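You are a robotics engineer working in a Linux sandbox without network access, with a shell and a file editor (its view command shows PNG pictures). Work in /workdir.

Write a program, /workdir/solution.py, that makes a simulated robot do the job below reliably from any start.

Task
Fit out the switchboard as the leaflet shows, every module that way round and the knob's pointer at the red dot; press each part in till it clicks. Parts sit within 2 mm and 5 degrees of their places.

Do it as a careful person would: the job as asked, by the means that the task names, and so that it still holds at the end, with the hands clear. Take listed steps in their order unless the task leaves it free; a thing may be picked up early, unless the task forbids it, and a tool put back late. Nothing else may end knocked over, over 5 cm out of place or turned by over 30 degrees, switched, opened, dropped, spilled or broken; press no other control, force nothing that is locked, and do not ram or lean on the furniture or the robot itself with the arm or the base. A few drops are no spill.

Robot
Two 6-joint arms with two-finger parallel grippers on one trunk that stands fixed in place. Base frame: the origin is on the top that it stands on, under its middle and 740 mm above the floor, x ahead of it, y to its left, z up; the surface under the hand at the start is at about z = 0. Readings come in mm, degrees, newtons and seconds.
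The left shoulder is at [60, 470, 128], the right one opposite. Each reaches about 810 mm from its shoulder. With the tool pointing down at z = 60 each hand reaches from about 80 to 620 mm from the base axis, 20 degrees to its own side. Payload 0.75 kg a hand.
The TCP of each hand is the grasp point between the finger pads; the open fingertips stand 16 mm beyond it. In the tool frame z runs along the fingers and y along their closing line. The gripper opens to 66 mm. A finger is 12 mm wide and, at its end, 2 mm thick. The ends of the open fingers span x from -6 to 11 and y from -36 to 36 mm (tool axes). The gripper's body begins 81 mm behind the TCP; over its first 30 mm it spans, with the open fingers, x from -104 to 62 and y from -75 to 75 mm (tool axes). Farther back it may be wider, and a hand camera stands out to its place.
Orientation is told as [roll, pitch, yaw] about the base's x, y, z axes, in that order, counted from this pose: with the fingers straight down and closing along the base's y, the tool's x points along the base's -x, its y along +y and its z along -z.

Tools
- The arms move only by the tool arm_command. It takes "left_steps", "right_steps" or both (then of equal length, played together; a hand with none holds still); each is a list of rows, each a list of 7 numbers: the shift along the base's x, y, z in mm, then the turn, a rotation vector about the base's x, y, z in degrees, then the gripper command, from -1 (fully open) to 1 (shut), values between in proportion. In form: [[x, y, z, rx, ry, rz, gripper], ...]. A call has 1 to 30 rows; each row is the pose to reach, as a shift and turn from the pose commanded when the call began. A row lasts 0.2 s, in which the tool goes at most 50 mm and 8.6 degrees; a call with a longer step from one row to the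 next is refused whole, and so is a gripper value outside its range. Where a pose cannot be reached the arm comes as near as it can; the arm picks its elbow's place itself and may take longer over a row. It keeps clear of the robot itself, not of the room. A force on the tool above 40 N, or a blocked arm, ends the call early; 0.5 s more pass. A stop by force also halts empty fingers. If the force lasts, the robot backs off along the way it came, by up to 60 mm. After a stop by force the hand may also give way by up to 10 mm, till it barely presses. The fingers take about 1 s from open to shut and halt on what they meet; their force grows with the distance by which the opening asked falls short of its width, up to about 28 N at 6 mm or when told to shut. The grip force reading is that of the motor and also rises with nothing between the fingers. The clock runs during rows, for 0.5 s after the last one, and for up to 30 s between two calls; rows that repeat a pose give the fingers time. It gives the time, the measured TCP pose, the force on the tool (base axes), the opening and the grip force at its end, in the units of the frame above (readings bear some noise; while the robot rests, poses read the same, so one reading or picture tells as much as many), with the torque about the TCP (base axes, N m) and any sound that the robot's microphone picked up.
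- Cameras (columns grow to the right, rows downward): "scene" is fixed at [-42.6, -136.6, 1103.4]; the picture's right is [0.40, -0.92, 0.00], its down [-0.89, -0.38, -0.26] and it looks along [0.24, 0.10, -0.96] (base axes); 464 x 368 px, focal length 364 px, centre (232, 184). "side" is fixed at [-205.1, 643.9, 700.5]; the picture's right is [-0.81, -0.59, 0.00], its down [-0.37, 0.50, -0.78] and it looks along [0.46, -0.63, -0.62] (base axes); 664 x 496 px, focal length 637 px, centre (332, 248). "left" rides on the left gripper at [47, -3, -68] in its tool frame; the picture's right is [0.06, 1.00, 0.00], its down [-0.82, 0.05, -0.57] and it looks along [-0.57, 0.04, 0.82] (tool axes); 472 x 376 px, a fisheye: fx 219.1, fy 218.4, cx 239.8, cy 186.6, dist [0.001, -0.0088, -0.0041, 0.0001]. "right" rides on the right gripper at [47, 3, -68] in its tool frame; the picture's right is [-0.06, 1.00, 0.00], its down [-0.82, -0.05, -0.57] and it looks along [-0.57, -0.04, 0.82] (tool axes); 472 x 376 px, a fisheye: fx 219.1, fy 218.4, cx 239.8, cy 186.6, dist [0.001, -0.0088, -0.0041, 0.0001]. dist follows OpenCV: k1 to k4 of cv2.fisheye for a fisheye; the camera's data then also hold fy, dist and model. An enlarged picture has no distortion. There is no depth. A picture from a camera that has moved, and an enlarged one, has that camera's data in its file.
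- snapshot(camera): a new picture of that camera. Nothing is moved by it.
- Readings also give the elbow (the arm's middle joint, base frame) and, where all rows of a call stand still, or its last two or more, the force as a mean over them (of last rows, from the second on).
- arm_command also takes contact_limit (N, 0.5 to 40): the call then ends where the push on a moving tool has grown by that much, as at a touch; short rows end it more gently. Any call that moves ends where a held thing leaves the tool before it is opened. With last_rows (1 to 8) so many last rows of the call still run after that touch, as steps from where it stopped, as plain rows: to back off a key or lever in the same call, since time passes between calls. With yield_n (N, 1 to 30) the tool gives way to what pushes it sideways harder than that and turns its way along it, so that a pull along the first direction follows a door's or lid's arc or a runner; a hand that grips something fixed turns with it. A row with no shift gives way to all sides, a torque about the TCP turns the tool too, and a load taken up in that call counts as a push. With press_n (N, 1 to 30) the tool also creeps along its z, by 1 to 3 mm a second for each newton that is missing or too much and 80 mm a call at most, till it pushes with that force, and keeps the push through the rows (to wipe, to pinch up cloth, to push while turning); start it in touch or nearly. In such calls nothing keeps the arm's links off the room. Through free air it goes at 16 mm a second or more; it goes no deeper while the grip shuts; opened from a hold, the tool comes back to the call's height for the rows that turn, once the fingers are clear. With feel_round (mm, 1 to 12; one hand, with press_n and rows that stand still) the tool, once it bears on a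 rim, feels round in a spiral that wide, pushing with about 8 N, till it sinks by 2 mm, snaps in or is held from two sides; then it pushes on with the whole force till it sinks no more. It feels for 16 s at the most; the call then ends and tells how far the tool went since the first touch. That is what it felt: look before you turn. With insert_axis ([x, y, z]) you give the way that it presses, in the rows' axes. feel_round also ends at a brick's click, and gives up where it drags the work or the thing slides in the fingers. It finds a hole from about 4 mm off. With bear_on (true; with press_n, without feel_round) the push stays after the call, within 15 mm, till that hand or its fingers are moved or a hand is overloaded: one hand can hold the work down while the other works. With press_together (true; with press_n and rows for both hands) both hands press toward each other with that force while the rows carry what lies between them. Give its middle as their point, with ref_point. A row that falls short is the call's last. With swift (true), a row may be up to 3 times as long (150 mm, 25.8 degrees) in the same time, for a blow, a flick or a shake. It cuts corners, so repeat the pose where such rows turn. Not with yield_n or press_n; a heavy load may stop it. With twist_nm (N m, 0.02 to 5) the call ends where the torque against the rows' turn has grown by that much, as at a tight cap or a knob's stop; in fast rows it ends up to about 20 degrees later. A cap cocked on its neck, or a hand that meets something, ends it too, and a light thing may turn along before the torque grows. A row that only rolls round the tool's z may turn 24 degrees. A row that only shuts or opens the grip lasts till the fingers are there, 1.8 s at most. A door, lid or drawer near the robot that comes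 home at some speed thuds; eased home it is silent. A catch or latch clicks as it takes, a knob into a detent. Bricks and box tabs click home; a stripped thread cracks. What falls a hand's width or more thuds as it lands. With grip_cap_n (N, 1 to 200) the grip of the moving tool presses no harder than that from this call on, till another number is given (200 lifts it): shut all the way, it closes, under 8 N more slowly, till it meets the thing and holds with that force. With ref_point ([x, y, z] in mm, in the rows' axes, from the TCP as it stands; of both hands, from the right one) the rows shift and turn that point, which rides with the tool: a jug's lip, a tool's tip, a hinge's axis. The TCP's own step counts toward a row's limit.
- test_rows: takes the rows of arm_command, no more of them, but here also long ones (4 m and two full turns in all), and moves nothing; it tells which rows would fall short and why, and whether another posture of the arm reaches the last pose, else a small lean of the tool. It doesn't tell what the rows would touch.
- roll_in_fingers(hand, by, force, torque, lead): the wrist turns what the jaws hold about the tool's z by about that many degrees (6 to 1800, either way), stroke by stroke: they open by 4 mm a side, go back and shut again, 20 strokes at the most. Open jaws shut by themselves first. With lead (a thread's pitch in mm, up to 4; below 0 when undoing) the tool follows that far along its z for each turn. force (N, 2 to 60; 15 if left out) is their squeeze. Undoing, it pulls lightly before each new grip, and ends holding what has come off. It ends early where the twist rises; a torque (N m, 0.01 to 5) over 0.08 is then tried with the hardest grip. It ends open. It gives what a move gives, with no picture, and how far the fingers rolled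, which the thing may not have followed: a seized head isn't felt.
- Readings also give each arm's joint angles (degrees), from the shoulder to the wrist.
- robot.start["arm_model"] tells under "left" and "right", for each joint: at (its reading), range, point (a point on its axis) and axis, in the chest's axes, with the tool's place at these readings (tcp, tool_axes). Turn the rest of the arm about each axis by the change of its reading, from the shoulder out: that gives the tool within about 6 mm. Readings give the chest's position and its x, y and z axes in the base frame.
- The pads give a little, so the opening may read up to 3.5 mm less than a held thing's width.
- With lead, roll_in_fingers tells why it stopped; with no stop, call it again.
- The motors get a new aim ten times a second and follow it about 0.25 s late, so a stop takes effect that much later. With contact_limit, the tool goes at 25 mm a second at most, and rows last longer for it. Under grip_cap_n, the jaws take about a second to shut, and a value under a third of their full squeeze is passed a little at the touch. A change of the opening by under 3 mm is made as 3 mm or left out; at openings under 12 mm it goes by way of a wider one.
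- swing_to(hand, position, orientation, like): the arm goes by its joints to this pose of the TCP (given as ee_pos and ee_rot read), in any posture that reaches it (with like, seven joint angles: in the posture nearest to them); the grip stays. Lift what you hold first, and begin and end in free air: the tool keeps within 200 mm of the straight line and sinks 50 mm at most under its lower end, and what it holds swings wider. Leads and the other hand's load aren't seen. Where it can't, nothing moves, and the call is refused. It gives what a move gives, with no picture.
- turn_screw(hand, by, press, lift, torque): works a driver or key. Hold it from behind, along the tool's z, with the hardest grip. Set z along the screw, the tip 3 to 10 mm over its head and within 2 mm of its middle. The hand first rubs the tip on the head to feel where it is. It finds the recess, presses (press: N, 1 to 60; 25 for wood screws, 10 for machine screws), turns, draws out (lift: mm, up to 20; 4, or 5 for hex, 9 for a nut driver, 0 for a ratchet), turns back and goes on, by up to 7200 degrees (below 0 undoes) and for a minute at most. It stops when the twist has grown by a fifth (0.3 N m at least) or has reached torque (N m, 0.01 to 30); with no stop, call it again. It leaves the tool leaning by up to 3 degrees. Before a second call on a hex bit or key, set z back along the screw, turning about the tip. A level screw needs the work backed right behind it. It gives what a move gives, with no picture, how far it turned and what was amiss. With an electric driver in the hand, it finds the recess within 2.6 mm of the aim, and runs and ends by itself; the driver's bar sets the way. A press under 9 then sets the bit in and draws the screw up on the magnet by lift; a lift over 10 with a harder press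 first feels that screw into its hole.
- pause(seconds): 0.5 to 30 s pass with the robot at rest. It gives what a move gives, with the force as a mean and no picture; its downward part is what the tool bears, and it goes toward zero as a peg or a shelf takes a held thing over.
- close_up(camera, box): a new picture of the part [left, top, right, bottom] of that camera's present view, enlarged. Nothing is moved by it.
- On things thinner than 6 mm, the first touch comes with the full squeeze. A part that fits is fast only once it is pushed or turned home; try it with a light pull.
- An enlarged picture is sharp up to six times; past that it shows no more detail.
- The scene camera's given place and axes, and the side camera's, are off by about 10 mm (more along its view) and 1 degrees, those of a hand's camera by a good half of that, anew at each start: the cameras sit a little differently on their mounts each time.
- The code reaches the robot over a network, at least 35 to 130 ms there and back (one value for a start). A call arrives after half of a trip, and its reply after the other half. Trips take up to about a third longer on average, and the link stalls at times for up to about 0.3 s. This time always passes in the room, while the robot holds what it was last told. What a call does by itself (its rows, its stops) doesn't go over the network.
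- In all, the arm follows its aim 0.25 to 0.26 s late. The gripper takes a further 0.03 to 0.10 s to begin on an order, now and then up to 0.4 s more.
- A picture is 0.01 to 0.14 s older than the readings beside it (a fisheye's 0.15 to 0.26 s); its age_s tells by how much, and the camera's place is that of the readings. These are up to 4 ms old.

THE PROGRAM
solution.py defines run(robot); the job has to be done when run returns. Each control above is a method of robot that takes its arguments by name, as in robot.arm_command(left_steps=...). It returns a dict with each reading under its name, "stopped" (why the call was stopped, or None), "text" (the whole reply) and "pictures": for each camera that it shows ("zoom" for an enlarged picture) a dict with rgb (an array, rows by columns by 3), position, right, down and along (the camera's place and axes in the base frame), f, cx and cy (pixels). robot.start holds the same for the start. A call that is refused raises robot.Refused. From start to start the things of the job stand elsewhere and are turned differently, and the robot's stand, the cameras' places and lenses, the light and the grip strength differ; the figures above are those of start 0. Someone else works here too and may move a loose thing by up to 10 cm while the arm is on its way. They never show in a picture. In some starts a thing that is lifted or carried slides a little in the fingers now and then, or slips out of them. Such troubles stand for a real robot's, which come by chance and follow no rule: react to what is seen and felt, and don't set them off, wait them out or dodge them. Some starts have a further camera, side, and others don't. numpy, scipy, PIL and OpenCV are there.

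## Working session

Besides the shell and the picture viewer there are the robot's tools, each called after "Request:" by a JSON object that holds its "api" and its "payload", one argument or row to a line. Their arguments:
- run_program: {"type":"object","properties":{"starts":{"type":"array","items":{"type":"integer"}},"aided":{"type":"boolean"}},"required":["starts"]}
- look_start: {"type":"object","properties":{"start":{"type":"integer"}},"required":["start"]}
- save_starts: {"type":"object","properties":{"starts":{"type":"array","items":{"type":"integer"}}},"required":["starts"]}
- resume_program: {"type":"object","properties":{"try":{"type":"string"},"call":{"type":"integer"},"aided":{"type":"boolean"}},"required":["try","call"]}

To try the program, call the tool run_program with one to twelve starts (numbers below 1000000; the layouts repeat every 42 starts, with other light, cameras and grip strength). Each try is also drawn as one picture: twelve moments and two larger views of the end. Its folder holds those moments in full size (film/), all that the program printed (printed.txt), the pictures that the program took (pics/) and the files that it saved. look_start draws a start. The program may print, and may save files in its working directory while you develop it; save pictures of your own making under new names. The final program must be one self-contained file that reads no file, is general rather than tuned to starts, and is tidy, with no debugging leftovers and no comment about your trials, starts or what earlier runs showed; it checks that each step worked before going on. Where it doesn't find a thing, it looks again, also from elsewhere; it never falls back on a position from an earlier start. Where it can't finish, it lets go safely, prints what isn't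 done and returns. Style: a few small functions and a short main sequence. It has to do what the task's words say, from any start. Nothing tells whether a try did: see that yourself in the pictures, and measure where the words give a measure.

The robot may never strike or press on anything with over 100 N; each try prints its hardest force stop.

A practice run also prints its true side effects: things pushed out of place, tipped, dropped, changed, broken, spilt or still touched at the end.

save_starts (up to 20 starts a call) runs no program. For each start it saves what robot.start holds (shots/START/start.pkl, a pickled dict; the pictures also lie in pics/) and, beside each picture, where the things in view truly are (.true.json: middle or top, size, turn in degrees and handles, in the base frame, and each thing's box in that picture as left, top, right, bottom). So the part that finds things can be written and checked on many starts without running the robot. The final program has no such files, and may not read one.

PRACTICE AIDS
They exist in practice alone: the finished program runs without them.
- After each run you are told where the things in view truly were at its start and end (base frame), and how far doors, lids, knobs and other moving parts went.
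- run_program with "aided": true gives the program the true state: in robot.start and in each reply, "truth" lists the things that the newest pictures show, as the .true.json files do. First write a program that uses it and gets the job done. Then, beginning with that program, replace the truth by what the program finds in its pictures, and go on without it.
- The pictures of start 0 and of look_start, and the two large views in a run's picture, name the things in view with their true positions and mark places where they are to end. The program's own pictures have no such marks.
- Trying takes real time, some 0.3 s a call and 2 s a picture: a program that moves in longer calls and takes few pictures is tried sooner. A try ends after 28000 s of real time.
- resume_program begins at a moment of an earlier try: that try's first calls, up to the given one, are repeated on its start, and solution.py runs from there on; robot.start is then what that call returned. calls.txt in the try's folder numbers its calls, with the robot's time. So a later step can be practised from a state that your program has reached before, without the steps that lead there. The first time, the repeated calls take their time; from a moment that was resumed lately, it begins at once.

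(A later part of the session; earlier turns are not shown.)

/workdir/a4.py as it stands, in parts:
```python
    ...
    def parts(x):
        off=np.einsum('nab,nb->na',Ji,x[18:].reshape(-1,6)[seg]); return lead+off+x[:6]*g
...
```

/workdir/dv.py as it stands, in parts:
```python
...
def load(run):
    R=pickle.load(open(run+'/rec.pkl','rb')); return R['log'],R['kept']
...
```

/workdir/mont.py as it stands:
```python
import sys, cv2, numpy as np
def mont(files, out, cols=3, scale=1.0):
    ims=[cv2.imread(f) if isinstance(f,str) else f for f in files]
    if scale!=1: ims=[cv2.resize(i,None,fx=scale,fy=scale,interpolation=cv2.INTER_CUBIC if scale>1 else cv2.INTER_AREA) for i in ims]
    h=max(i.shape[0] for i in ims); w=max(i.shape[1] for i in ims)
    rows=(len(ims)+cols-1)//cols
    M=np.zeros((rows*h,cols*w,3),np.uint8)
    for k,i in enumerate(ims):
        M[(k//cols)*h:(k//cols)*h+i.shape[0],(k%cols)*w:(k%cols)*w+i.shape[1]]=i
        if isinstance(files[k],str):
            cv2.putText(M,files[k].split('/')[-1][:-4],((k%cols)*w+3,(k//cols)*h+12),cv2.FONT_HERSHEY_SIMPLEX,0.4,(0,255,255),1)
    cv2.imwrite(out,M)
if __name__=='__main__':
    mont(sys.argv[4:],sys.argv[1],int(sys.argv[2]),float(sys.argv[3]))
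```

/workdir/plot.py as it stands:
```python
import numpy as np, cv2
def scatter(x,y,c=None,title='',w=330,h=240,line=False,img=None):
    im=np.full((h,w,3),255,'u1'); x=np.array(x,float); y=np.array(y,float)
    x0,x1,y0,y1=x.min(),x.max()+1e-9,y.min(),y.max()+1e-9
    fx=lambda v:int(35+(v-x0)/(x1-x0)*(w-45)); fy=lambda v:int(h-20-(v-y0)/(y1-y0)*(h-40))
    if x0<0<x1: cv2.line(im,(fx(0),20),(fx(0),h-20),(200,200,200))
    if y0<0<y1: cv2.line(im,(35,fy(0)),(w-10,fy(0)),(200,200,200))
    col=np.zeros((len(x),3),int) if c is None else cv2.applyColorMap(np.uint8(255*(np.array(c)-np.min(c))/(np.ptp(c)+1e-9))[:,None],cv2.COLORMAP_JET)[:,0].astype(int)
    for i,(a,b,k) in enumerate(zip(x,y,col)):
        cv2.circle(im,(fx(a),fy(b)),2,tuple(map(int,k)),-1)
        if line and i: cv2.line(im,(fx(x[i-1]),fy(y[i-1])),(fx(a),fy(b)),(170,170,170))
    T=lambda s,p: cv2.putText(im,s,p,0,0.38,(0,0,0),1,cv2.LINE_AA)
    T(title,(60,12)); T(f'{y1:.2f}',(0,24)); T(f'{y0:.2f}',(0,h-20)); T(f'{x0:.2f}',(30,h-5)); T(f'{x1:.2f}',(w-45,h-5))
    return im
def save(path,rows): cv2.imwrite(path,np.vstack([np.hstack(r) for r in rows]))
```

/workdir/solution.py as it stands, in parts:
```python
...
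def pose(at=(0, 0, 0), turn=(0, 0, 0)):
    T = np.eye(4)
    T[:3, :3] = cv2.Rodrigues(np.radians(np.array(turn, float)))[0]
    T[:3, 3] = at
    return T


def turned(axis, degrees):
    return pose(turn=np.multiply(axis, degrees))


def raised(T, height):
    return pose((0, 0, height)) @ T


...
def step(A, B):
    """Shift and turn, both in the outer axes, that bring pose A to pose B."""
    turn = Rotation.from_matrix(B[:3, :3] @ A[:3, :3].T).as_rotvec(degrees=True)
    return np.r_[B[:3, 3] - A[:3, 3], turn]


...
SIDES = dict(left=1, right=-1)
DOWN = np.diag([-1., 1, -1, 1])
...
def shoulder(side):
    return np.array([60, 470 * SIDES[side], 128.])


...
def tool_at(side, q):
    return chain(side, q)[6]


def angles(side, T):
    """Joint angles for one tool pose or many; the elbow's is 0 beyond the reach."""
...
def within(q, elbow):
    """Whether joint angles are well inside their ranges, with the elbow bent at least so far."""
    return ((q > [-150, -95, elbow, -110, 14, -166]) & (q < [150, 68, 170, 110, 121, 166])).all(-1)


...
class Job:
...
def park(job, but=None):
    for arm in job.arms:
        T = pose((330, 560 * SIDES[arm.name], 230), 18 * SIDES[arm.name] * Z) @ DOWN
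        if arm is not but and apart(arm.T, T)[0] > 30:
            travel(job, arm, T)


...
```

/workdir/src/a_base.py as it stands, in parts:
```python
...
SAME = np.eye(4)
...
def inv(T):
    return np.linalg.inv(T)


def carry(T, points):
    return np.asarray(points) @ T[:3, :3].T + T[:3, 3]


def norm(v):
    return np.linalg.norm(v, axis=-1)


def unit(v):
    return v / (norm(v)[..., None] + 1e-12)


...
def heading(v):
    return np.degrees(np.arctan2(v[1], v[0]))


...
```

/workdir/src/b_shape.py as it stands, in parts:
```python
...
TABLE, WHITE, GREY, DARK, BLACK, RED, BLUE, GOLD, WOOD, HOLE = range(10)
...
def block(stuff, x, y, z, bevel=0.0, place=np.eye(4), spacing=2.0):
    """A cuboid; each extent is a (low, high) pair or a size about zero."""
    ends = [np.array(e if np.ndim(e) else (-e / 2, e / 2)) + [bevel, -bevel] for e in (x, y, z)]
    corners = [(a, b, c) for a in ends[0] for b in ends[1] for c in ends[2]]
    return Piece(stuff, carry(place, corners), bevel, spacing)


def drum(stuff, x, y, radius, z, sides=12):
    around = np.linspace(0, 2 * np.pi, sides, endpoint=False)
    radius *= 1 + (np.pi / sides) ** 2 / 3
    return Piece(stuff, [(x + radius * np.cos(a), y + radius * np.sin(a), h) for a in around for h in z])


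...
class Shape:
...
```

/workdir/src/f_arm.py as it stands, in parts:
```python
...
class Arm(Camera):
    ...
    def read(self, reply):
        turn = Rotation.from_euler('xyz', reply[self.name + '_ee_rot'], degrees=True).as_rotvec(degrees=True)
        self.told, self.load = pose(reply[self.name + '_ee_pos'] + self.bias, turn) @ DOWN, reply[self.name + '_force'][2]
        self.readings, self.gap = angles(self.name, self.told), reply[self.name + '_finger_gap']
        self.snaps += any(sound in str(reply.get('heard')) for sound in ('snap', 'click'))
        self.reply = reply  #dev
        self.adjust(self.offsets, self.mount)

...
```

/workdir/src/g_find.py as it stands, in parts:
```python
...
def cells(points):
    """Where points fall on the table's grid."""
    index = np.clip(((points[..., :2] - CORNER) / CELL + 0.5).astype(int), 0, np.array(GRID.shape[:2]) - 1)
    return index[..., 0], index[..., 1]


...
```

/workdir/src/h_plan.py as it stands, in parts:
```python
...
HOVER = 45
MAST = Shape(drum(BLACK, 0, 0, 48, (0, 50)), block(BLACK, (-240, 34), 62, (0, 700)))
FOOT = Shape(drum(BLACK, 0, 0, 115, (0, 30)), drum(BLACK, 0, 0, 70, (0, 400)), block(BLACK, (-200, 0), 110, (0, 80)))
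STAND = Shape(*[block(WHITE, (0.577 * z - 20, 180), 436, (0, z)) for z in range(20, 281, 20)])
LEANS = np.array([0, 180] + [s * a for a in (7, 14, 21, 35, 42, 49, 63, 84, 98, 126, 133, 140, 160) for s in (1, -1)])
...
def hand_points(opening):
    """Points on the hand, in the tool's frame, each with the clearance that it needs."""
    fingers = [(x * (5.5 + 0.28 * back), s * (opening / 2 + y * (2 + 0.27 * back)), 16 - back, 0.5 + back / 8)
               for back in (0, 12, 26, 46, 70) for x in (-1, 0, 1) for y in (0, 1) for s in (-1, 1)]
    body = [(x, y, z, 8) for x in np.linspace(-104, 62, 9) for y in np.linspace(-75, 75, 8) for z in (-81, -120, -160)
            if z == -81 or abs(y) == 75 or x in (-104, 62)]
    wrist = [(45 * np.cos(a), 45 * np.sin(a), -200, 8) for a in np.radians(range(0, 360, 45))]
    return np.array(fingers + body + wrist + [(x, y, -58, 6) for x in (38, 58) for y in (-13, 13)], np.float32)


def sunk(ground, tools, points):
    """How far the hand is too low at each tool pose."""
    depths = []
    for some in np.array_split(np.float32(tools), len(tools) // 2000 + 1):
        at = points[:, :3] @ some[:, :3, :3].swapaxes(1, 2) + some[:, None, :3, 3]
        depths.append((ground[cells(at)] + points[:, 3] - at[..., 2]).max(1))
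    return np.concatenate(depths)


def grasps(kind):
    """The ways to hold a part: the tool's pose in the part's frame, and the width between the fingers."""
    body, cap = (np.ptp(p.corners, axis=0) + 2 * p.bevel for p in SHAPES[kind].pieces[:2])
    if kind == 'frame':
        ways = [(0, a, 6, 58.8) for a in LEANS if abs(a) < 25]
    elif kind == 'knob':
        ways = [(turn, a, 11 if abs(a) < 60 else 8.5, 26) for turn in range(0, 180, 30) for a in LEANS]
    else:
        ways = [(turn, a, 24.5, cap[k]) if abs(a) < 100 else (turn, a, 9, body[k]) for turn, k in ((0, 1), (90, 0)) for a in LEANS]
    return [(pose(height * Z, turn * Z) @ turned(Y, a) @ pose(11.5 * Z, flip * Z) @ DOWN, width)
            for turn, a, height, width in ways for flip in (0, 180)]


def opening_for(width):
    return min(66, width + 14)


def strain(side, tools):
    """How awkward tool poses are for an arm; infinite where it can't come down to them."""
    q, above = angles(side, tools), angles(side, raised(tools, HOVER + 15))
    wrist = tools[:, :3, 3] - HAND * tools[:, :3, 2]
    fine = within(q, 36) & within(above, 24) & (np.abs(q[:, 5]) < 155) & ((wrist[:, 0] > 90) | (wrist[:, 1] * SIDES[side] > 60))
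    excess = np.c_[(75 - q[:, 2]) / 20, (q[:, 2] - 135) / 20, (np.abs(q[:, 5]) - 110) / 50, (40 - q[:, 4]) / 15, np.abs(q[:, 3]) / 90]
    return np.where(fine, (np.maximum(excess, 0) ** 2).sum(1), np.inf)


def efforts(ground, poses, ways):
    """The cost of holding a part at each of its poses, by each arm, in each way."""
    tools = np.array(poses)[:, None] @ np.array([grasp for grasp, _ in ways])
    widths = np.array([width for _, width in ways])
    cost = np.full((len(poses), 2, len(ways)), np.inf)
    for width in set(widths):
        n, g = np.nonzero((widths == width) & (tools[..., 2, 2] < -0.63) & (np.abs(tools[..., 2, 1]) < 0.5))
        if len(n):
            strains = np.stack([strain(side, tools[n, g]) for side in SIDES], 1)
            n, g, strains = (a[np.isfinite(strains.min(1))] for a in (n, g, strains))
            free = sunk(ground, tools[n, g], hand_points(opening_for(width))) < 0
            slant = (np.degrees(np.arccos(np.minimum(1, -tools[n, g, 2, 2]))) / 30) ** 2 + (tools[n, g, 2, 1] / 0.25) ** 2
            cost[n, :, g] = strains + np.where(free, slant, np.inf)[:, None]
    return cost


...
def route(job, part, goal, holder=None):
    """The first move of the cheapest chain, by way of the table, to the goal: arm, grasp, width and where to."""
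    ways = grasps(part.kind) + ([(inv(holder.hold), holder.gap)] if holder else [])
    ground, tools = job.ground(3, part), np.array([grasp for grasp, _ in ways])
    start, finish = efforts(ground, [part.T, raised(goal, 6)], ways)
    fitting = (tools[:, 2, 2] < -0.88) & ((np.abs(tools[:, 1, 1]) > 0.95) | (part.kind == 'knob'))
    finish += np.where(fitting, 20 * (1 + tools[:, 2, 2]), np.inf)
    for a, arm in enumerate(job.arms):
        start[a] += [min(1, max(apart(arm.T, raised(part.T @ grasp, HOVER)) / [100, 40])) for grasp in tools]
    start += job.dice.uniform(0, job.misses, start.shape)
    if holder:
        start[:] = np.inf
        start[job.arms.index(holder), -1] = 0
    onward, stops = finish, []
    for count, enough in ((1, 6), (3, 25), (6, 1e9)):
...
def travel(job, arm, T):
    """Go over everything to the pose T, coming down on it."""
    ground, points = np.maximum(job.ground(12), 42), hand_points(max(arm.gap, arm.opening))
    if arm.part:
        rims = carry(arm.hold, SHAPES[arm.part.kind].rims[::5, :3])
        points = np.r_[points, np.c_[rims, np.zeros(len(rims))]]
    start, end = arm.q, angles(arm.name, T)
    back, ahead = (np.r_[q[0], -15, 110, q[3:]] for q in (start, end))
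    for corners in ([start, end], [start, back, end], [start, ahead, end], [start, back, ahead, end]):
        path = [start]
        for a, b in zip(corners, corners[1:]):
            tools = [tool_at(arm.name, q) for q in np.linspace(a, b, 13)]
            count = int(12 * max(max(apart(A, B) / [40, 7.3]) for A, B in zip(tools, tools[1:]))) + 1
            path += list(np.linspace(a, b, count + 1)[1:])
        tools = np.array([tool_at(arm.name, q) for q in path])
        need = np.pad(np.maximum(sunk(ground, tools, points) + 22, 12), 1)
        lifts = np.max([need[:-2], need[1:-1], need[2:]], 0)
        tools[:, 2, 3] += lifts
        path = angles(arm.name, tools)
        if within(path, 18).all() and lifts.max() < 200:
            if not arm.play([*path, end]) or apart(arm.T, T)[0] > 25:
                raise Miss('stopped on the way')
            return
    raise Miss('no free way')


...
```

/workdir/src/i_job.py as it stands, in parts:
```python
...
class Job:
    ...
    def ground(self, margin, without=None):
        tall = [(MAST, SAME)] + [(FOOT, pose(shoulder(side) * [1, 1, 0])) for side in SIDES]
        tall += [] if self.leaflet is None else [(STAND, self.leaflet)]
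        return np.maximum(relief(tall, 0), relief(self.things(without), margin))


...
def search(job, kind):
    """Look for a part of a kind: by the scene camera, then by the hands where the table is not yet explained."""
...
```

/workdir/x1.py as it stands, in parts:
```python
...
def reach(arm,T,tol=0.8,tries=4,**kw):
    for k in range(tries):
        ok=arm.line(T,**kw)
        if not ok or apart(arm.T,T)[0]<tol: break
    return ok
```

Request:
{"api": "run_program", "payload": {
  "starts": [2],
  "aided": true
}}

```text
start 2: the program ran to its end; ended at 9 s after 9 calls; force stops 0; side effects: none; picture: runs/015_start2/film.png
truly, at the start (base frame, mm): switch box middle [335.0, 14.0, 20.0], turned -91.0 degrees; light switch module middle [282.0, -194.0, 10.0], turned -77.0 degrees; light switch module middle [398.0, 191.0, 10.0], turned 95.0 degrees; light switch module middle [198.0, 383.0, 10.0], turned -131.0 degrees; bell push module middle [346.0, -284.0, 10.0], turned -86.0 degrees; light switch module middle [236.0, 202.0, 10.0], turned -137.0 degrees; light switch module middle [233.0, -280.0, 10.0], turned 66.0 degrees; fan regulator module middle [290.0, 304.0, 20.0], turned 174.0 degrees; fuse module middle [170.0, -10.0, 15.0], turned -110.0 degrees; power switch module middle [359.0, 415.0, 10.0], turned -128.0 degrees; socket module middle [362.0, -156.0, 15.0], turned 178.0 degrees; power switch module middle [100.0, -87.0, 10.0], turned -50.0 degrees; socket module middle [320.0, 237.0, 15.0], turned 12.0 degrees; regulator knob middle [173.0, -390.0, 9.0], turned 28.0 degrees; cover frame middle [442.0, 347.0, 12.0], turned -95.0 degrees; cover frame middle [440.0, -240.0, 12.0], turned -90.0 degrees
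truly, at the end (base frame, mm): switch box middle [335.0, 14.0, 20.0], turned -91.0 degrees; light switch module middle [282.0, -194.0, 10.0], turned -77.0 degrees; light switch module middle [398.0, 191.0, 10.0], turned 95.0 degrees; light switch module middle [198.0, 383.0, 10.0], turned -131.0 degrees; bell push module middle [346.0, -284.0, 10.0], turned -86.0 degrees; light switch module middle [236.0, 202.0, 10.0], turned -137.0 degrees; light switch module middle [233.0, -280.0, 10.0], turned 66.0 degrees; fan regulator module middle [290.0, 304.0, 20.0], turned 174.0 degrees; fuse module middle [170.0, -10.0, 15.0], turned -110.0 degrees; power switch module middle [359.0, 415.0, 10.0], turned -128.0 degrees; socket module middle [362.0, -156.0, 15.0], turned 178.0 degrees; power switch module middle [100.0, -87.0, 10.0], turned -50.0 degrees; socket module middle [320.0, 237.0, 15.0], turned 12.0 degrees; regulator knob middle [173.0, -390.0, 9.0], turned 28.0 degrees; cover frame middle [442.0, 347.0, 12.0], turned -95.0 degrees; cover frame middle [440.0, -240.0, 12.0], turned -90.0 degrees
0.29 ['stopped', 'text', 'right hand would fall short', 'truth', 'pictures'] right hand would fall short: row 15, 16, 17, 18, 19 (row 15: the arm would meet the robot's body; short by 7.0 mm and 0.0 degrees; no clear posture reaches the last pose from here; it does with the tool turned by [-14.0, -5.0, 2.0] degrees about the base axes)

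0.13 ['stopped', 'text', 'every row is in reach', 'truth', 'pictures'] every row is in reach

0.12 ['stopped', 'text', 'every row is in reach', 'truth', 'pictures'] every row is in reach

0.12 ['stopped', 'text', 'every row is in reach', 'truth', 'pictures'] every row is in reach

0.16 ['stopped', 'text', 'right hand would fall short', 'truth', 'pictures'] right hand would fall short: row 18, 19, 20 (row 18: the arm would meet the robot's body; short by 8.0 mm and 0.0 degrees; no clear posture reaches the last pose from here; it does with the tool turned by [0.0, 15.0, 0.0] degrees about the base axes)

0.21 ['stopped', 'text', 'right hand would fall short', 'truth', 'pictures'] right hand would fall short: row 16, 17, 18, 19, 20 (row 16: the arm would meet the robot's body; short by 6.0 mm and 0.0 degrees; no clear posture reaches the last pose from here)

0.29 ['stopped', 'text', 'right hand would fall short', 'truth', 'pictures'] right hand would fall short: row 1, 2, 3, 4, 5, 6, 7, 8, 9, 10, 11, 12, 13, 14, 15, 16, 17, 18, 19, 20 (row 1: joint 6 at its end (1 is at the shoulder); short by 210.0 mm and 56.0 degrees; no clear posture reaches the last pose from here; it does with the tool turned by [30.0, 0.0, 0.0] degrees about the base axes)

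real 8 cpu 0 fitted 0 misses 0
```

```bash
cd /workdir && cat > exp6.py <<'EOF'

import re
def run(robot):
    job = Job(robot); park(job)
    dice = np.random.default_rng(int(abs(robot.start['left_ee_pos'][0] * 10))); out = []
    t0 = time.time()
    while time.time() - t0 < 330:
        arm = job.arms[dice.integers(2)]; s = SIDES[arm.name]
        C = tool_at(arm.name, arm.aimed)
        mast = dice.random() < 0.6
        centre = np.zeros(3) if mast else shoulder(arm.name) * [1, 1, 0]
        a = np.radians(dice.uniform(-50, 135) if mast else dice.uniform(-130, 30))
        d = np.array([np.cos(a), s * np.sin(a), 0]); z = dice.choice([18, 35, 80, 140], p=[.45, .25, .2, .1])
        tilt = 0 if dice.random() < 0.3 else dice.uniform(-50, 50)
        R = turned(Z, dice.uniform(-180, 180)) @ turned(Y, tilt) @ DOWN
        poses = np.array([pose(centre + d * r + z * Z) @ R for r in np.arange(260, 50, -9)])
        q = angles(arm.name, poses); ok = within(q, 20)
        if not ok[:8].all(): continue
        n = len(ok) if ok.all() else ok.argmin(); poses = poses[:n]
        top = angles(arm.name, raised(poses[0], 100))
        lead = [tool_at(arm.name, a) for a in np.linspace(arm.q, top, 6)[1:]]
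        try: r = robot.test_rows(**{arm.name + '_steps': [[*map(float, step(C, T)), -1.0] for T in [*lead, *poses]]})
        except robot.Refused as e: continue
        out.append((arm.name, mast, poses, r['text']))
    pickle.dump(out, open('reach.pkl', 'wb')); print(len(out)); REC[0].log.clear()
EOF
cat src/*.py exp6.py rec.py > solution.py
```

```text
(no output)
```

Request:
{"api": "run_program", "payload": {
  "starts": [2,5],
  "aided": false
}}

```text
start 2: the program ran to its end; ended at 145 s after 1418 calls; force stops 0; side effects: none; picture: runs/016_start2/film.png
truly, at the start (base frame, mm): switch box middle [335.0, 14.0, 20.0], turned -91.0 degrees; light switch module middle [282.0, -194.0, 10.0], turned -77.0 degrees; light switch module middle [398.0, 191.0, 10.0], turned 95.0 degrees; light switch module middle [198.0, 383.0, 10.0], turned -131.0 degrees; bell push module middle [346.0, -284.0, 10.0], turned -86.0 degrees; light switch module middle [236.0, 202.0, 10.0], turned -137.0 degrees; light switch module middle [233.0, -280.0, 10.0], turned 66.0 degrees; fan regulator module middle [290.0, 304.0, 20.0], turned 174.0 degrees; fuse module middle [170.0, -10.0, 15.0], turned -110.0 degrees; power switch module middle [359.0, 415.0, 10.0], turned -128.0 degrees; socket module middle [362.0, -156.0, 15.0], turned 178.0 degrees; power switch module middle [100.0, -87.0, 10.0], turned -50.0 degrees; socket module middle [320.0, 237.0, 15.0], turned 12.0 degrees; regulator knob middle [173.0, -390.0, 9.0], turned 28.0 degrees; cover frame middle [442.0, 347.0, 12.0], turned -95.0 degrees; cover frame middle [440.0, -240.0, 12.0], turned -90.0 degrees
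truly, at the end (base frame, mm): switch box middle [335.0, 14.0, 20.0], turned -91.0 degrees; light switch module middle [282.0, -194.0, 10.0], turned -77.0 degrees; light switch module middle [398.0, 191.0, 10.0], turned 95.0 degrees; light switch module middle [198.0, 383.0, 10.0], turned -131.0 degrees; bell push module middle [346.0, -284.0, 10.0], turned -86.0 degrees; light switch module middle [236.0, 202.0, 10.0], turned -137.0 degrees; light switch module middle [233.0, -280.0, 10.0], turned 66.0 degrees; fan regulator module middle [290.0, 304.0, 20.0], turned 174.0 degrees; fuse module middle [170.0, -10.0, 15.0], turned -110.0 degrees; power switch module middle [359.0, 415.0, 10.0], turned -128.0 degrees; socket module middle [362.0, -156.0, 15.0], turned 178.0 degrees; power switch module middle [100.0, -87.0, 10.0], turned -50.0 degrees; socket module middle [320.0, 237.0, 15.0], turned 12.0 degrees; regulator knob middle [173.0, -390.0, 9.0], turned 28.0 degrees; cover frame middle [442.0, 347.0, 12.0], turned -95.0 degrees; cover frame middle [440.0, -240.0, 12.0], turned -90.0 degrees
1416
real 336 cpu 6 fitted 0 misses 0

start 5: the program ran to its end; ended at 144 s after 1414 calls; force stops 0; side effects: none; picture: runs/016_start5/film.png
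truly, at the start (base frame, mm): switch box middle [355.0, 29.0, 20.0], turned 5.0 degrees; light switch module middle [240.0, -126.0, 10.0], turned -10.0 degrees; light switch module middle [383.0, 202.0, 10.0], turned -121.0 degrees; light switch module middle [100.0, 184.0, 10.0], turned 81.0 degrees; bell push module middle [327.0, -280.0, 10.0], turned 75.0 degrees; light switch module middle [195.0, 159.0, 10.0], turned 7.0 degrees; light switch module middle [220.0, -257.0, 15.0], turned -87.0 degrees; fan regulator module middle [274.0, 393.0, 20.0], turned -44.0 degrees; fuse module middle [153.0, -99.0, 15.0], turned -21.0 degrees; power switch module middle [256.0, 297.0, 10.0], turned -83.0 degrees; socket module middle [320.0, -157.0, 15.0], turned -18.0 degrees; power switch module middle [63.0, -199.0, 10.0], turned 55.0 degrees; socket module middle [277.0, 230.0, 15.0], turned -118.0 degrees; regulator knob middle [320.0, -350.0, 9.0], turned -144.0 degrees; cover frame middle [479.0, 317.0, 10.0], turned -87.0 degrees; cover frame middle [446.0, -231.0, 12.0], turned -86.0 degrees
truly, at the end (base frame, mm): switch box middle [355.0, 29.0, 20.0], turned 5.0 degrees; light switch module middle [240.0, -126.0, 10.0], turned -10.0 degrees; light switch module middle [383.0, 202.0, 10.0], turned -121.0 degrees; light switch module middle [100.0, 184.0, 10.0], turned 81.0 degrees; bell push module middle [327.0, -280.0, 10.0], turned 75.0 degrees; light switch module middle [195.0, 159.0, 10.0], turned 7.0 degrees; light switch module middle [220.0, -257.0, 15.0], turned -87.0 degrees; fan regulator module middle [274.0, 393.0, 20.0], turned -44.0 degrees; fuse module middle [153.0, -99.0, 15.0], turned -21.0 degrees; power switch module middle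 [256.0, 297.0, 10.0], turned -83.0 degrees; socket module middle [320.0, -157.0, 15.0], turned -18.0 degrees; power switch module middle [63.0, -199.0, 10.0], turned 55.0 degrees; socket module middle [277.0, 230.0, 15.0], turned -118.0 degrees; regulator knob middle [320.0, -350.0, 9.0], turned -144.0 degrees; cover frame middle [479.0, 317.0, 10.0], turned -87.0 degrees; cover frame middle [446.0, -231.0, 12.0], turned -86.0 degrees
1412
real 337 cpu 6 fitted 0 misses 0
```

```bash
cd /workdir && cat > a8.py <<'EOF'
from dv import *
from plot import *
import re
D=[]
for run in ('016_start2','016_start5'):
    for side,mast,poses,text in pickle.load(open(f'runs/{run}/reach.pkl','rb')):
        m=re.search(r'\(row (\d+): ([^;]*); short by ([\d.]+) mm',text)
        if not m: D.append((side,mast,poses[-1],0,'free')); continue
        k=int(m.group(1))-6
        if k<1: D.append((side,mast,poses[0],-1,m.group(2))); continue
        back=unit(poses[0][:3,3]-poses[-1][:3,3])*min(float(m.group(3)),12)
        D.append((side,mast,pose(back)@poses[k],1,m.group(2)))
pickle.dump(D,open('reach.pkl','wb'))
import collections; print(collections.Counter((d[1],d[3],d[4][:40]) for d in D))
rows=[]
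for mast in (True,False):
    row=[]
    for z in (18,35,80,140):
        P=[carry(inv(T),(np.zeros(3) if mast else shoulder(s)*[1,1,0])) for s,m,T,k,w in D if m==mast and k==1 and 'body' in w and T[2,2]<-0.985 and abs(T[2,3]-z)<1]
        A=[abs(heading(T[:3,3]-(np.zeros(3) if mast else shoulder(s)))) for s,m,T,k,w in D if m==mast and k==1 and 'body' in w and T[2,2]<-0.985 and abs(T[2,3]-z)<1]
        P=np.array(P+[[-200,-200,0],[200,200,0]]); row.append(scatter(P[:,0],P[:,1],A+[0,140],f'mast {mast} z {z}',w=420,h=415))
    rows.append(row)
save('v/a2.png',rows)
EOF
python3 a8.py
```

```text
Counter({(False, 1, "the arm would meet the robot's body"): 1011, (True, 1, "the arm would meet the robot's body"): 983, (True, -1, 'joint 6 at its end (1 is at the shoulder'): 428, (False, -1, 'joint 6 at its end (1 is at the shoulder'): 204, (True, 0, 'free'): 127, (False, 0, 'free'): 26, (True, -1, "the arm would meet the robot's body"): 19, (True, -1, 'joint 5 at its end (1 is at the shoulder'): 14, (True, -1, 'the arm is stretched'): 14, (False, -1, "the arm would meet the robot's body"): 1, (False, -1, 'joint 5 at its end (1 is at the shoulder'): 1})
```

View /workdir/v/a2.png

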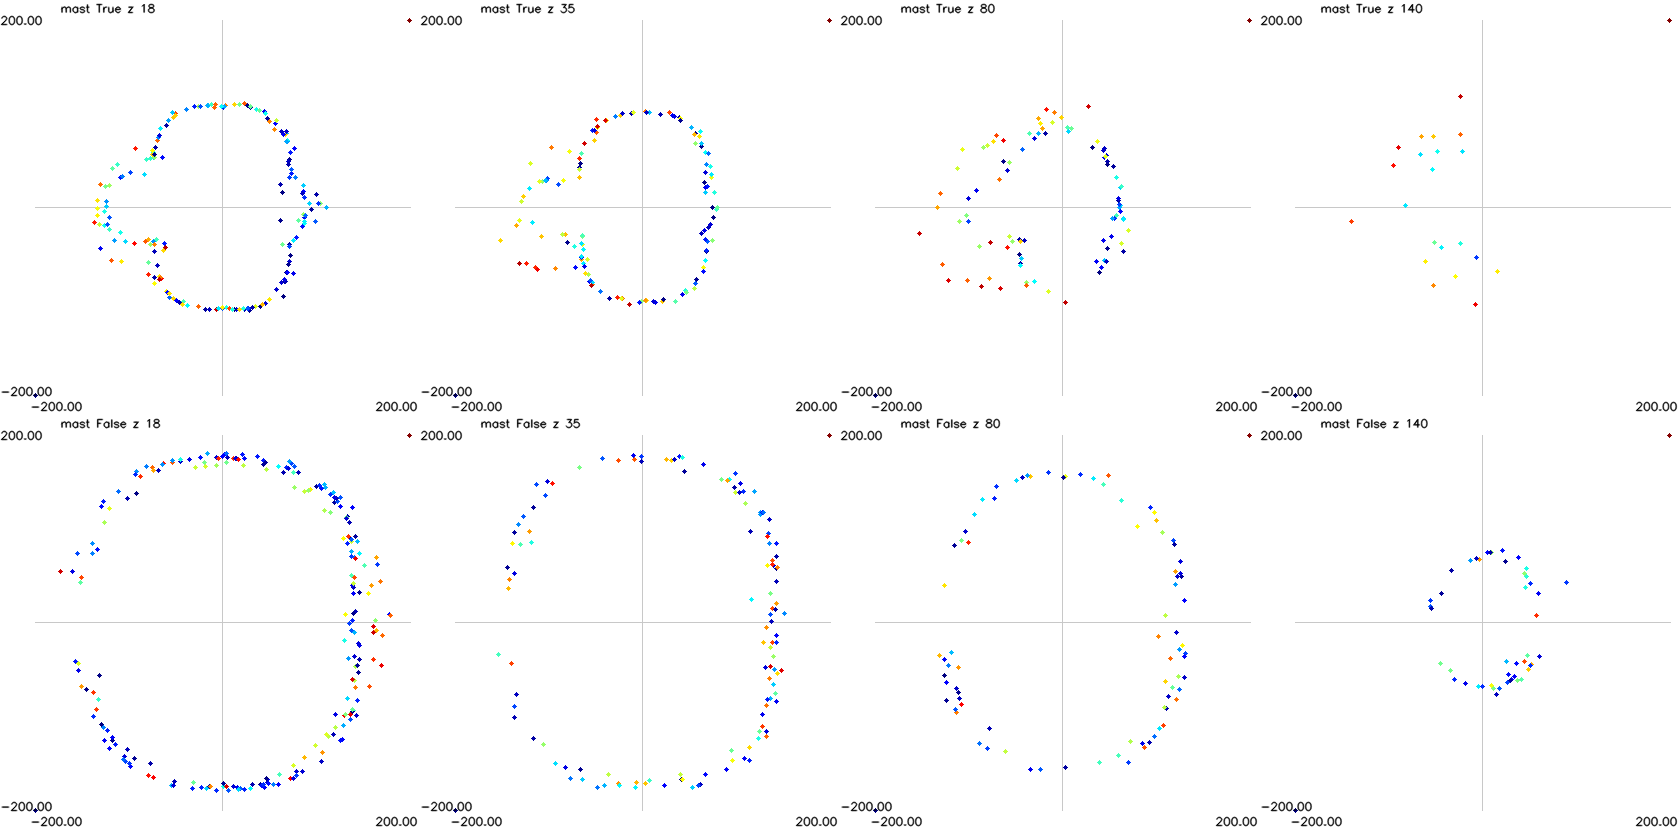

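```bash
cd /workdir && cat > a9.py <<'EOF'
from dv import *
from plot import *
from scipy.optimize import least_squares
D=pickle.load(open('reach.pkl','rb'))
B=[d for d in D if d[3]==1 and 'body' in d[4]]; F=[d for d in D if d[3]==0]
P=dict(rx0=-38,rx1=35,ry=75,rz0=-81,rz1=-111, mx=-104,my=17,mz0=-85,mz1=-120, cx=62,cy=14,cz0=-62,cz1=-90, wr=35,wz=-200, fx=20,fy=50,fz=-45,
       pr=32,px=0,pz=70,ps=0.33,fr=52,fh=45, br=100,bh=175,bx=0, ux=0,ur=60,uh=200,fr2=0)
names=list(P)
def boxpts(x0,x1,y,z0,z1,n=(5,7)):
    xs=np.linspace(x0,x1,n[0]); ys=np.linspace(-y,y,n[1])
    return [(a,b,c) for i,a in enumerate(xs) for j,b in enumerate(ys) for c in (z0,(z0+z1)/2,z1) if i in(0,n[0]-1) or j in (0,n[1]-1)]
def hand(p):
    return np.array(boxpts(p['rx0'],p['rx1'],p['ry'],p['rz0'],p['rz1'],(5,9))+boxpts(p['mx'],p['rx0'],p['my'],p['mz0'],p['mz1'],(4,3))+boxpts(p['rx1'],p['cx'],p['cy'],p['cz0'],p['cz1'],(2,3))
      +[(p['wr']*np.cos(a),p['wr']*np.sin(a),z) for a in np.radians(range(0,360,30)) for z in np.linspace(-120,p['wz'],4)]
      +[(a*x,b*y,z) for a in(-1,1) for b in(-1,1) for x,y,z in((6,36,16),(p['fx'],p['fy'],p['fz']),((6+p['fx'])/2,(36+p['fy'])/2,(16+p['fz'])/2))])
def cyl(r,z,R,H): 
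    a,b=r-R,z-H; return np.hypot(np.maximum(a,0),np.maximum(b,0))+np.minimum(np.maximum(a,b),0)
def clear(p,T):
    w=hand(p)@T[:,:3,:3].swapaxes(1,2)+T[:,None,:3,3]; x,y,z=np.moveaxis(w,-1,0)
    ax=unit(np.array([-p['ps'],0,1])); v=w-[p['px'],0,p['pz']]; pole=norm(v-np.maximum(v@ax,0)[...,None]*ax)-p['pr']
    return np.min([pole,cyl(np.hypot(x,y),z,p['fr'],p['fh']),cyl(np.hypot(x-60-p['bx'],np.abs(y)-470),z,p['br'],p['bh']),cyl(np.hypot(x-60-p['ux'],np.abs(y)-470),z,p['ur'],p['uh'])],0).min(1)
TB=np.array([d[2] for d in B]); TF=np.array([d[2] for d in F]); x0=np.array([P[n] for n in names],float)
sg=np.array([0.02 if n=='ps' else 0.3 if n in('ry','mx','rz0') else 8 for n in names])
def res(x):
    p=dict(zip(names,x)); return np.r_[clear(p,TB),np.minimum(clear(p,TF),0),(x-x0)/sg]
x=least_squares(res,x0,loss='soft_l1',f_scale=2,max_nfev=25,x_scale=sg).x; p=dict(zip(names,x)); print({k:round(float(v),2) for k,v in p.items()})
r=clear(p,TB); m=np.array([d[1] for d in B])
for k in (m,~m): print(np.percentile(r[k],[0,1,5,25,50,75,95,99,100]))
for i in np.argsort(-r)[:12]: T=TB[i]; print(B[i][0],B[i][1],T[:3,3].round(),T[:3,2],round(r[i]),angles(B[i][0],T).round())
EOF
time python3 a9.py
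```

```text
{'rx0': -20.2, 'rx1': 12.69, 'ry': 73.9, 'rz0': -81.43, 'rz1': -101.33, 'mx': -106.74, 'my': 17.67, 'mz0': -107.08, 'mz1': -126.42, 'cx': 56.57, 'cy': 8.42, 'cz0': -80.98, 'cz1': -94.34, 'wr': 25.08, 'wz': -203.69, 'fx': 27.42, 'fy': 59.47, 'fz': -54.95, 'pr': 24.06, 'px': 13.52, 'pz': 77.07, 'ps': 0.43, 'fr': 57.08, 'fh': 55.33, 'br': 113.4, 'bh': 98.82, 'bx': 1.08, 'ux': -5.06, 'ur': 32.24, 'uh': 196.83, 'fr2': 0.0}
[-15.81 -10.76  -6.2   -1.85  -0.09   2.54   6.46   9.51  52.53]
[-18.32 -11.57  -8.7   -2.63   0.17   2.31   6.88  15.69  26.28]
left True [ 179. -127.   18.] [ 0.71 -0.21 -0.68] 53 [-92.  53.  58.  52.  66. -97.]
right False [ 161. -462.  140.] [-0.13 -0.75 -0.64] 26 [ 51. -21. 143. -22. 103. -25.]
left False [-55. 330.  18.] [ 0.  0. -1.] 26 [-129.  -17.  152.    0.   44. -162.]
left True [175. -51.  35.] [ 0.71  0.02 -0.7 ] 25 [ -93.   44.   70.   47.   76. -111.]
right False [ 115. -479.  140.] [-0.56  0.05 -0.83] 24 [ -6. -33. 144.  -1. 103.  -2.]
left False [ 34. 418. 140.] [ 0.  0. -1.] 24 [-116.  -63.  149.   -0.   94.   -8.]
left True [167. -68.  18.] [ 0.66 -0.08 -0.74] 22 [ -93.   45.   71.   46.   68. -106.]
right True [144.  95.  18.] [ 0.57  0.15 -0.81] 22 [ 93.  46.  66. -40.  65.  94.]
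right False [ 116. -475.  140.] [ 0.  0. -1.] 20 [  -6.  -64.  149.   -0.   95. -165.]
left False [139. 392. 140.] [ 0.61  0.44 -0.66] 19 [-104.  -28.  148.   29.  100.   34.]
right False [ 111. -498.  140.] [ 0.  0. -1.] 17 [ -29.  -63.  149.   -0.   94. -163.]
right False [ 143. -434.  140.] [-0.4   0.65 -0.64] 17 [ -30.  -24.  146.   22.  104. -155.]
real	0m27.630s
user	0m26.007s
sys	0m3.646s
```

```bash
cd /workdir && cat t14.py
```

```text
from dv import *
class Fake:
    def __init__(s,st): s.start=st
def setup(s):
    st=pickle.load(open(f'shots/{s}/start.pkl','rb')); job=Job(Fake(st)); th={}
    for cam in ('scene','side','left','right'):
        for t in json.load(open(f'shots/{s}/pics/000_{cam}.true.json'))['things']: th[(t['name'],tuple(t['centre']))]=t
    for t in th.values():
        if kind_of(t)=='box': job.box=true_poses(t)[0]
        else: job.parts.append(Part(kind_of(t),true_poses(t)[0] if t['tilt']<45 or kind_of(t)=='frame' else pose((*t['centre'][:2],0),t['yaw']*Z)@RESTS[kind_of(t)][1+s%2]))
    v=View(st['pictures']['scene'])
    sl,k,T=ranked(v,[('leaflet',pose((540,0,0),a*Z)) for a in range(-24,25,4)],[],180,8)[0]
    job.leaflet,_=fit([v],SHAPES['leaflet'],T,[],(15,15,1,.1,.1,4),(8,5,3))
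    job.bare[(GRID[...,0]>-70)&(GRID[...,0]<700)&(np.abs(GRID[...,1])<600)]=1
    return job
if __name__=='__main__':
  note=lambda *a:None
  import dv; dv.note=note
  for s in range(int(sys.argv[1]),42,int(sys.argv[2])):
    job=setup(s); out=[]; t0=time.time()
    for arm in job.arms:
        arm.q=angles(arm.name,pose((330,560*SIDES[arm.name],230))@DOWN); arm.T=tool_at(arm.name,arm.q)
        def play(path,arm=arm,**k): arm.q=path[-1]; arm.T=tool_at(arm.name,arm.q); return True
        arm.play=play
    for kind,places in STEPS:
        for place in sorted(places,key=lambda p:-(job.box@p)[1,3]):
            part=max((p for p in job.parts if p.kind==kind),key=lambda p:p.T[1,3]); goal=job.box@place; w=''
            try:
                for k in range(6):
                    arm,g,width,target=route(job,part,goal); w+=arm.name[0]
                    park(job,arm); arm.gap=arm.opening=opening_for(width); travel(job,arm,raised(part.T@g,HOVER)); arm.part,arm.hold,arm.gap=part,inv(g),width
                    try: travel(job,arm,raised(target@g,HOVER))
                    finally: arm.part=None
                    part.T=target
                    if target is goal: w+=str(int(lean(-g[:3,2]).round())) if lean(-g[:3,2])>1 else ''; break
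            except Miss as e: w+='!!!'+kind+':'+str(e)
            out.append(w); job.parts.remove(part); job.board=Shape(*job.board.pieces,*[p.moved(place) for p in SHAPES[kind].pieces])
    print(s,round(time.time()-t0),' '.join(out),flush=True)
```

```bash
cd /workdir && python3 - <<'EOF'
p='src/h_plan.py'; s=open(p).read()
s=s.replace('''MAST = Shape(drum(BLACK, 0, 0, 48, (0, 50)), block(BLACK, (-240, 34), 62, (0, 700)))
FOOT = Shape(drum(BLACK, 0, 0, 115, (0, 30)), drum(BLACK, 0, 0, 70, (0, 400)), block(BLACK, (-200, 0), 110, (0, 80)))
''','''FEET = Shape(drum(BLACK, 0, 0, 62, (0, 58)), *[piece for y in (470, -470) for piece in (
    drum(BLACK, 60, y, 121, (0, 102), 24), drum(BLACK, 60, y, 50, (0, 230)), block(BLACK, (-140, 60), (y - 60, y + 60), (0, 102)))])
''')
s=s.replace('''    body = [(x, y, z, 8) for x in np.linspace(-104, 62, 9) for y in np.linspace(-75, 75, 8) for z in (-81, -120, -160)
            if z == -81 or abs(y) == 75 or x in (-104, 62)]
    wrist = [(45 * np.cos(a), 45 * np.sin(a), -200, 8) for a in np.radians(range(0, 360, 45))]
    return np.array(fingers + body + wrist + [(x, y, -58, 6) for x in (38, 58) for y in (-13, 13)], np.float32)


def sunk(ground, tools, points):
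    """How far the hand is too low at each tool pose."""
    depths = []
    for some in np.array_split(np.float32(tools), len(tools) // 2000 + 1):
        at = points[:, :3] @ some[:, :3, :3].swapaxes(1, 2) + some[:, None, :3, 3]
        depths.append((ground[cells(at)] + points[:, 3] - at[..., 2]).max(1))
    return np.concatenate(depths)
''','''    rail, motor, camera, wrist = (-24, 18, 75, -81, -105), (-107, -35, 20, -100, -130), (30, 59, 12, -58, -95), (-27, 27, 27, -150, -210)
    body = [(x, y, z, 8) for low, high, wide, *ends in (rail, motor, camera, wrist) for z in ends
            for x in np.linspace(low, high, (high - low) // 20 + 1) for y in np.linspace(-wide, wide, wide // 10 + 1)]
    return np.array(fingers + body, np.float32)


def sunk(ground, tools, points):
    """How far the hand is too low at each tool pose; infinitely so where it meets the camera's leaning mast."""
    depths = []
    for some in np.array_split(np.float32(tools), len(tools) // 2000 + 1):
        at = points[:, :3] @ some[:, :3, :3].swapaxes(1, 2) + some[:, None, :3, 3]
        mast = np.hypot(at[..., 0] - 13 + 0.43 * np.maximum(at[..., 2] - 77, 0), at[..., 1]).min(1)
        depths.append(np.where(mast < 34, np.inf, (ground[cells(at)] + points[:, 3] - at[..., 2]).max(1)))
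    return np.concatenate(depths)
''')
s=s.replace("ways = [(0, a, 6, 58.8) for a in LEANS if abs(a) < 25]","ways = [(0, a, (x, 0, 6), 58.8) for x in (0, 30, -30) for a in LEANS if abs(a) < 25]")
s=s.replace("ways = [(turn, a, 11 if abs(a) < 60 else 8.5, 26)","ways = [(turn, a, Z * (11 if abs(a) < 60 else 8.5), 26)")
s=s.replace("ways = [(turn, a, 24.5, cap[k]) if abs(a) < 100 else (turn, a, 9, body[k]) for turn, k in ((0, 1), (90, 0)) for a in LEANS]","ways = [(turn, a, 24.5 * Z, cap[k]) if abs(a) < 100 else (turn, a, 9 * Z, body[k])\n                for turn, k in ((0, 1), (90, 0)) for a in LEANS]")
s=s.replace("pose(height * Z, turn * Z)","pose(at, turn * Z)").replace("for turn, a, height, width in ways","for turn, a, at, width in ways")
s=s.replace("((wrist[:, 0] > 90) | (wrist[:, 1] * SIDES[side] > 60))","((wrist[:, 0] > 65) | (wrist[:, 1] * SIDES[side] > 80))")
s=s.replace('''            free = sunk(ground, tools[n, g], hand_points(opening_for(width))) < 0
''','''            free = sunk(ground, tools[n, g], hand_points(opening_for(width))) < 0
            free[free] = sunk(ground, raised(tools[n, g][free], HOVER + 10), hand_points(66)) < 0
''')
s=s.replace("finish += np.where(fitting, 20 * (1 + tools[:, 2, 2]), np.inf)","finish += np.where(fitting, 20 * (1 + tools[:, 2, 2]) + np.abs(tools[:, 0, 3]) / 20, np.inf)")
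s=s.replace('''    back, ahead = (np.r_[q[0], -15, 110, q[3:]] for q in (start, end))
    for corners in ([start, end], [start, back, end], [start, ahead, end], [start, back, ahead, end]):
        path = [start]
        for a, b in zip(corners, corners[1:]):
''','''    for attempt in range(150):
        detour = start + (end - start) * np.sort(job.dice.random((2, 6)), 0) + job.dice.normal(0, [8, 12, 20, 12, 12, 25], (2, 6)) * min(1, attempt / 30)
        corners, path = [start, *detour[:2 * (attempt > 0)], end], [start]
        for a, b in zip(corners, corners[1:]):
''')
s=s.replace('''        need = np.pad(np.maximum(sunk(ground, tools, points) + 22, 12), 1)
        lifts = np.max([need[:-2], need[1:-1], need[2:]], 0)
        tools[:, 2, 3] += lifts
        path = angles(arm.name, tools)
        if within(path, 18).all() and lifts.max() < 200:
''','''        need = np.pad(np.clip(np.r_[sunk(ground, tools[:1], points[-1:]), sunk(ground, tools[1:], points)] + 22 - attempt / 12, 10, 200), 1)
        tools[:, 2, 3] += np.max([need[:-2], need[1:-1], need[2:]], 0)
        path = angles(arm.name, tools)
        if within(path, 18).all() and sunk(ground, tools[1:], points).max() < 0:
''')
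open(p,'w').write(s)
p='src/i_job.py'; s=open(p).read()
s=s.replace('''        tall = [(MAST, SAME)] + [(FOOT, pose(shoulder(side) * [1, 1, 0])) for side in SIDES]
        tall += [] if self.leaflet is None else [(STAND, self.leaflet)]
''','''        tall = [(FEET, SAME)] + ([] if self.leaflet is None else [(STAND, self.leaflet)])
''')
open(p,'w').write(s)
p='t14.py'; s=open(p).read()
s=s.replace("arm,g,width,target=route(job,part,goal); w+=arm.name[0]","arm,g,width,target=route(job,part,goal); w+=arm.name[0]; target=goal if target is None else target")
s=s.replace("arm.part,arm.hold,arm.gap=part,inv(g),width\n","arm.part,arm.hold,arm.gap=part,inv(g),width; job.parts.remove(part)\n").replace("finally: arm.part=None","finally: arm.part=None; job.parts.append(part)")
open(p,'w').write(s)
EOF
(OMP_NUM_THREADS=1 python3 t14.py 0 2 > o1.txt 2>&1 & OMP_NUM_THREADS=1 python3 t14.py 1 2 > o2.txt 2>&1; wait); sort -n o1.txt o2.txt | cut -c1-200
```

```text
0 12 lll lll l7 r rr l14 rrr l r ll rr r rr l7 r
1 17 llr rrr rrr rr !!!light:no way to bring it lr rr r7 r lr rr r r l21 r
2 11 !!!light:no way to bring it ll ll rr7 rr7 l21 rl7 l r ll rr l rr l r14
3 14 llr llr !!!light:no way to bring it rrr7 lr7 lr14 r r21 r lr rr r r14 l14 r
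4 13 lr7 lr7 llr rr rr l14 rrr lr7 r lr rrr r r14 l7 r
5 9 rl ll ll rl r7 l rl lr14 r7 lr7 rr r rl7 l r7
6 12 ll lll7 lr r rrr l rr7 l7 r14 ll14 rrr7 r r14 l7 r14
7 6 l ll lll ll rl7 l14 rl l r ll rl l7 r7 l r7
8 6 ll lll ll rr rr l7 r r r lll rr r7 r21 l r
9 12 l lll7 ll7 r7 r lr r7 l r !!!power:no way to bring it !!!power:no way to bring it r14 r l r7
10 8 ll lll lr rr rr l rr l r7 l21 rr r rl7 l r7
11 5 !!!light:no way to bring it ll lll ll r l r l r l7 r r14 r l r
12 6 lr r21 rrr rrr rr l14 r l r l7 r r7 r l14 r
13 7 lr7 lr7 lr7 r r l r l r ll rrr r r l r
14 7 !!!light:no way to bring it l ll rl7 rr7 l7 rl l rr l rl l14 r l r14
15 12 rl ll ll7 rr rr l rr l rl7 lll rrl rl7 r7 l r
16 10 lll lll lr r rrr l r l7 r7 lll rr7 r r7 l7 r
17 8 !!!light:no way to bring it ll ll rl7 rl7 l14 rl l r ll rl l r14 l7 r14
18 13 lll7 ll7 lll7 rr rr lr rr r7 r ll !!!power:no way to bring it r r l14 r
19 9 ll ll ll r7 rr l7 rl l r lll rrr r14 r l r7
20 7 lll lll ll r14 r14 l14 rl l r ll rl l7 r7 l r14
21 8 ll l lll rl rl l rl l7 r7 lr rrr r r21 l r
22 8 lll7 l7 lr7 r r lr rr r r lr rrr r r l7 r
23 11 lll ll lll rl rrl l7 rl l7 r ll rrr7 l r7 l r7
24 9 ll lll ll r7 rrr l14 rr7 l r l rr r7 rr l7 r
25 8 l ll llr rr rr l rr l r14 ll rrr7 r r14 l r14
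26 7 ll ll lll rr7 rr l7 rr7 l r ll rrr r14 r l r7
27 8 ll ll lll rr rrr l r l r7 lll rr r7 r7 l r
28 7 ll lll lll rl rl7 l7 rl l r7 ll rl l21 r7 l r7
29 13 ll lll rll r rrr l21 rrr l7 r ll rrr r r l7 r7
30 5 lr lr r21 rr r l14 rr l r l rrr r r l r
31 10 lr llr lr r rrr l7 rr l14 r7 lr14 rr r rr7 l14 r7
32 8 lll l lll7 rr !!!light:no way to bring it l r7 l r21 l rl14 r7 r14 l7 r7
33 8 ll7 ll7 llr7 rrr rr lr rr7 l7 r ll7 rr r7 r l14 r
34 6 lr llr lr r rrr l rr l r ll rr r7 r l r
35 8 lr7 lr7 lr7 r r lr rr l7 r7 ll7 rrl r21 r l7 r
36 13 lll l7 ll7 rrr7 rr7 lr rrr14 l7 r lll rrr r14 r l7 r
37 18 lr llr rrr rrr r lr rr r7 r lr rrr r7 rr lr7 r
38 10 lr7 l llr r rr l7 r lr7 r lr !!!power:no way to bring it r r7 l r
39 6 ll7 l7 llr7 rr rr lr rr7 l7 r l7 rr r7 r l14 r
40 9 !!!light:no way to bring it ll ll rl rl7 l7 rl l r7 l rrl rl r21 l r14
41 11 ll7 ll7 lr7 rrr rr lr rr l7 r ll7 rrr r7 r l14 r
```

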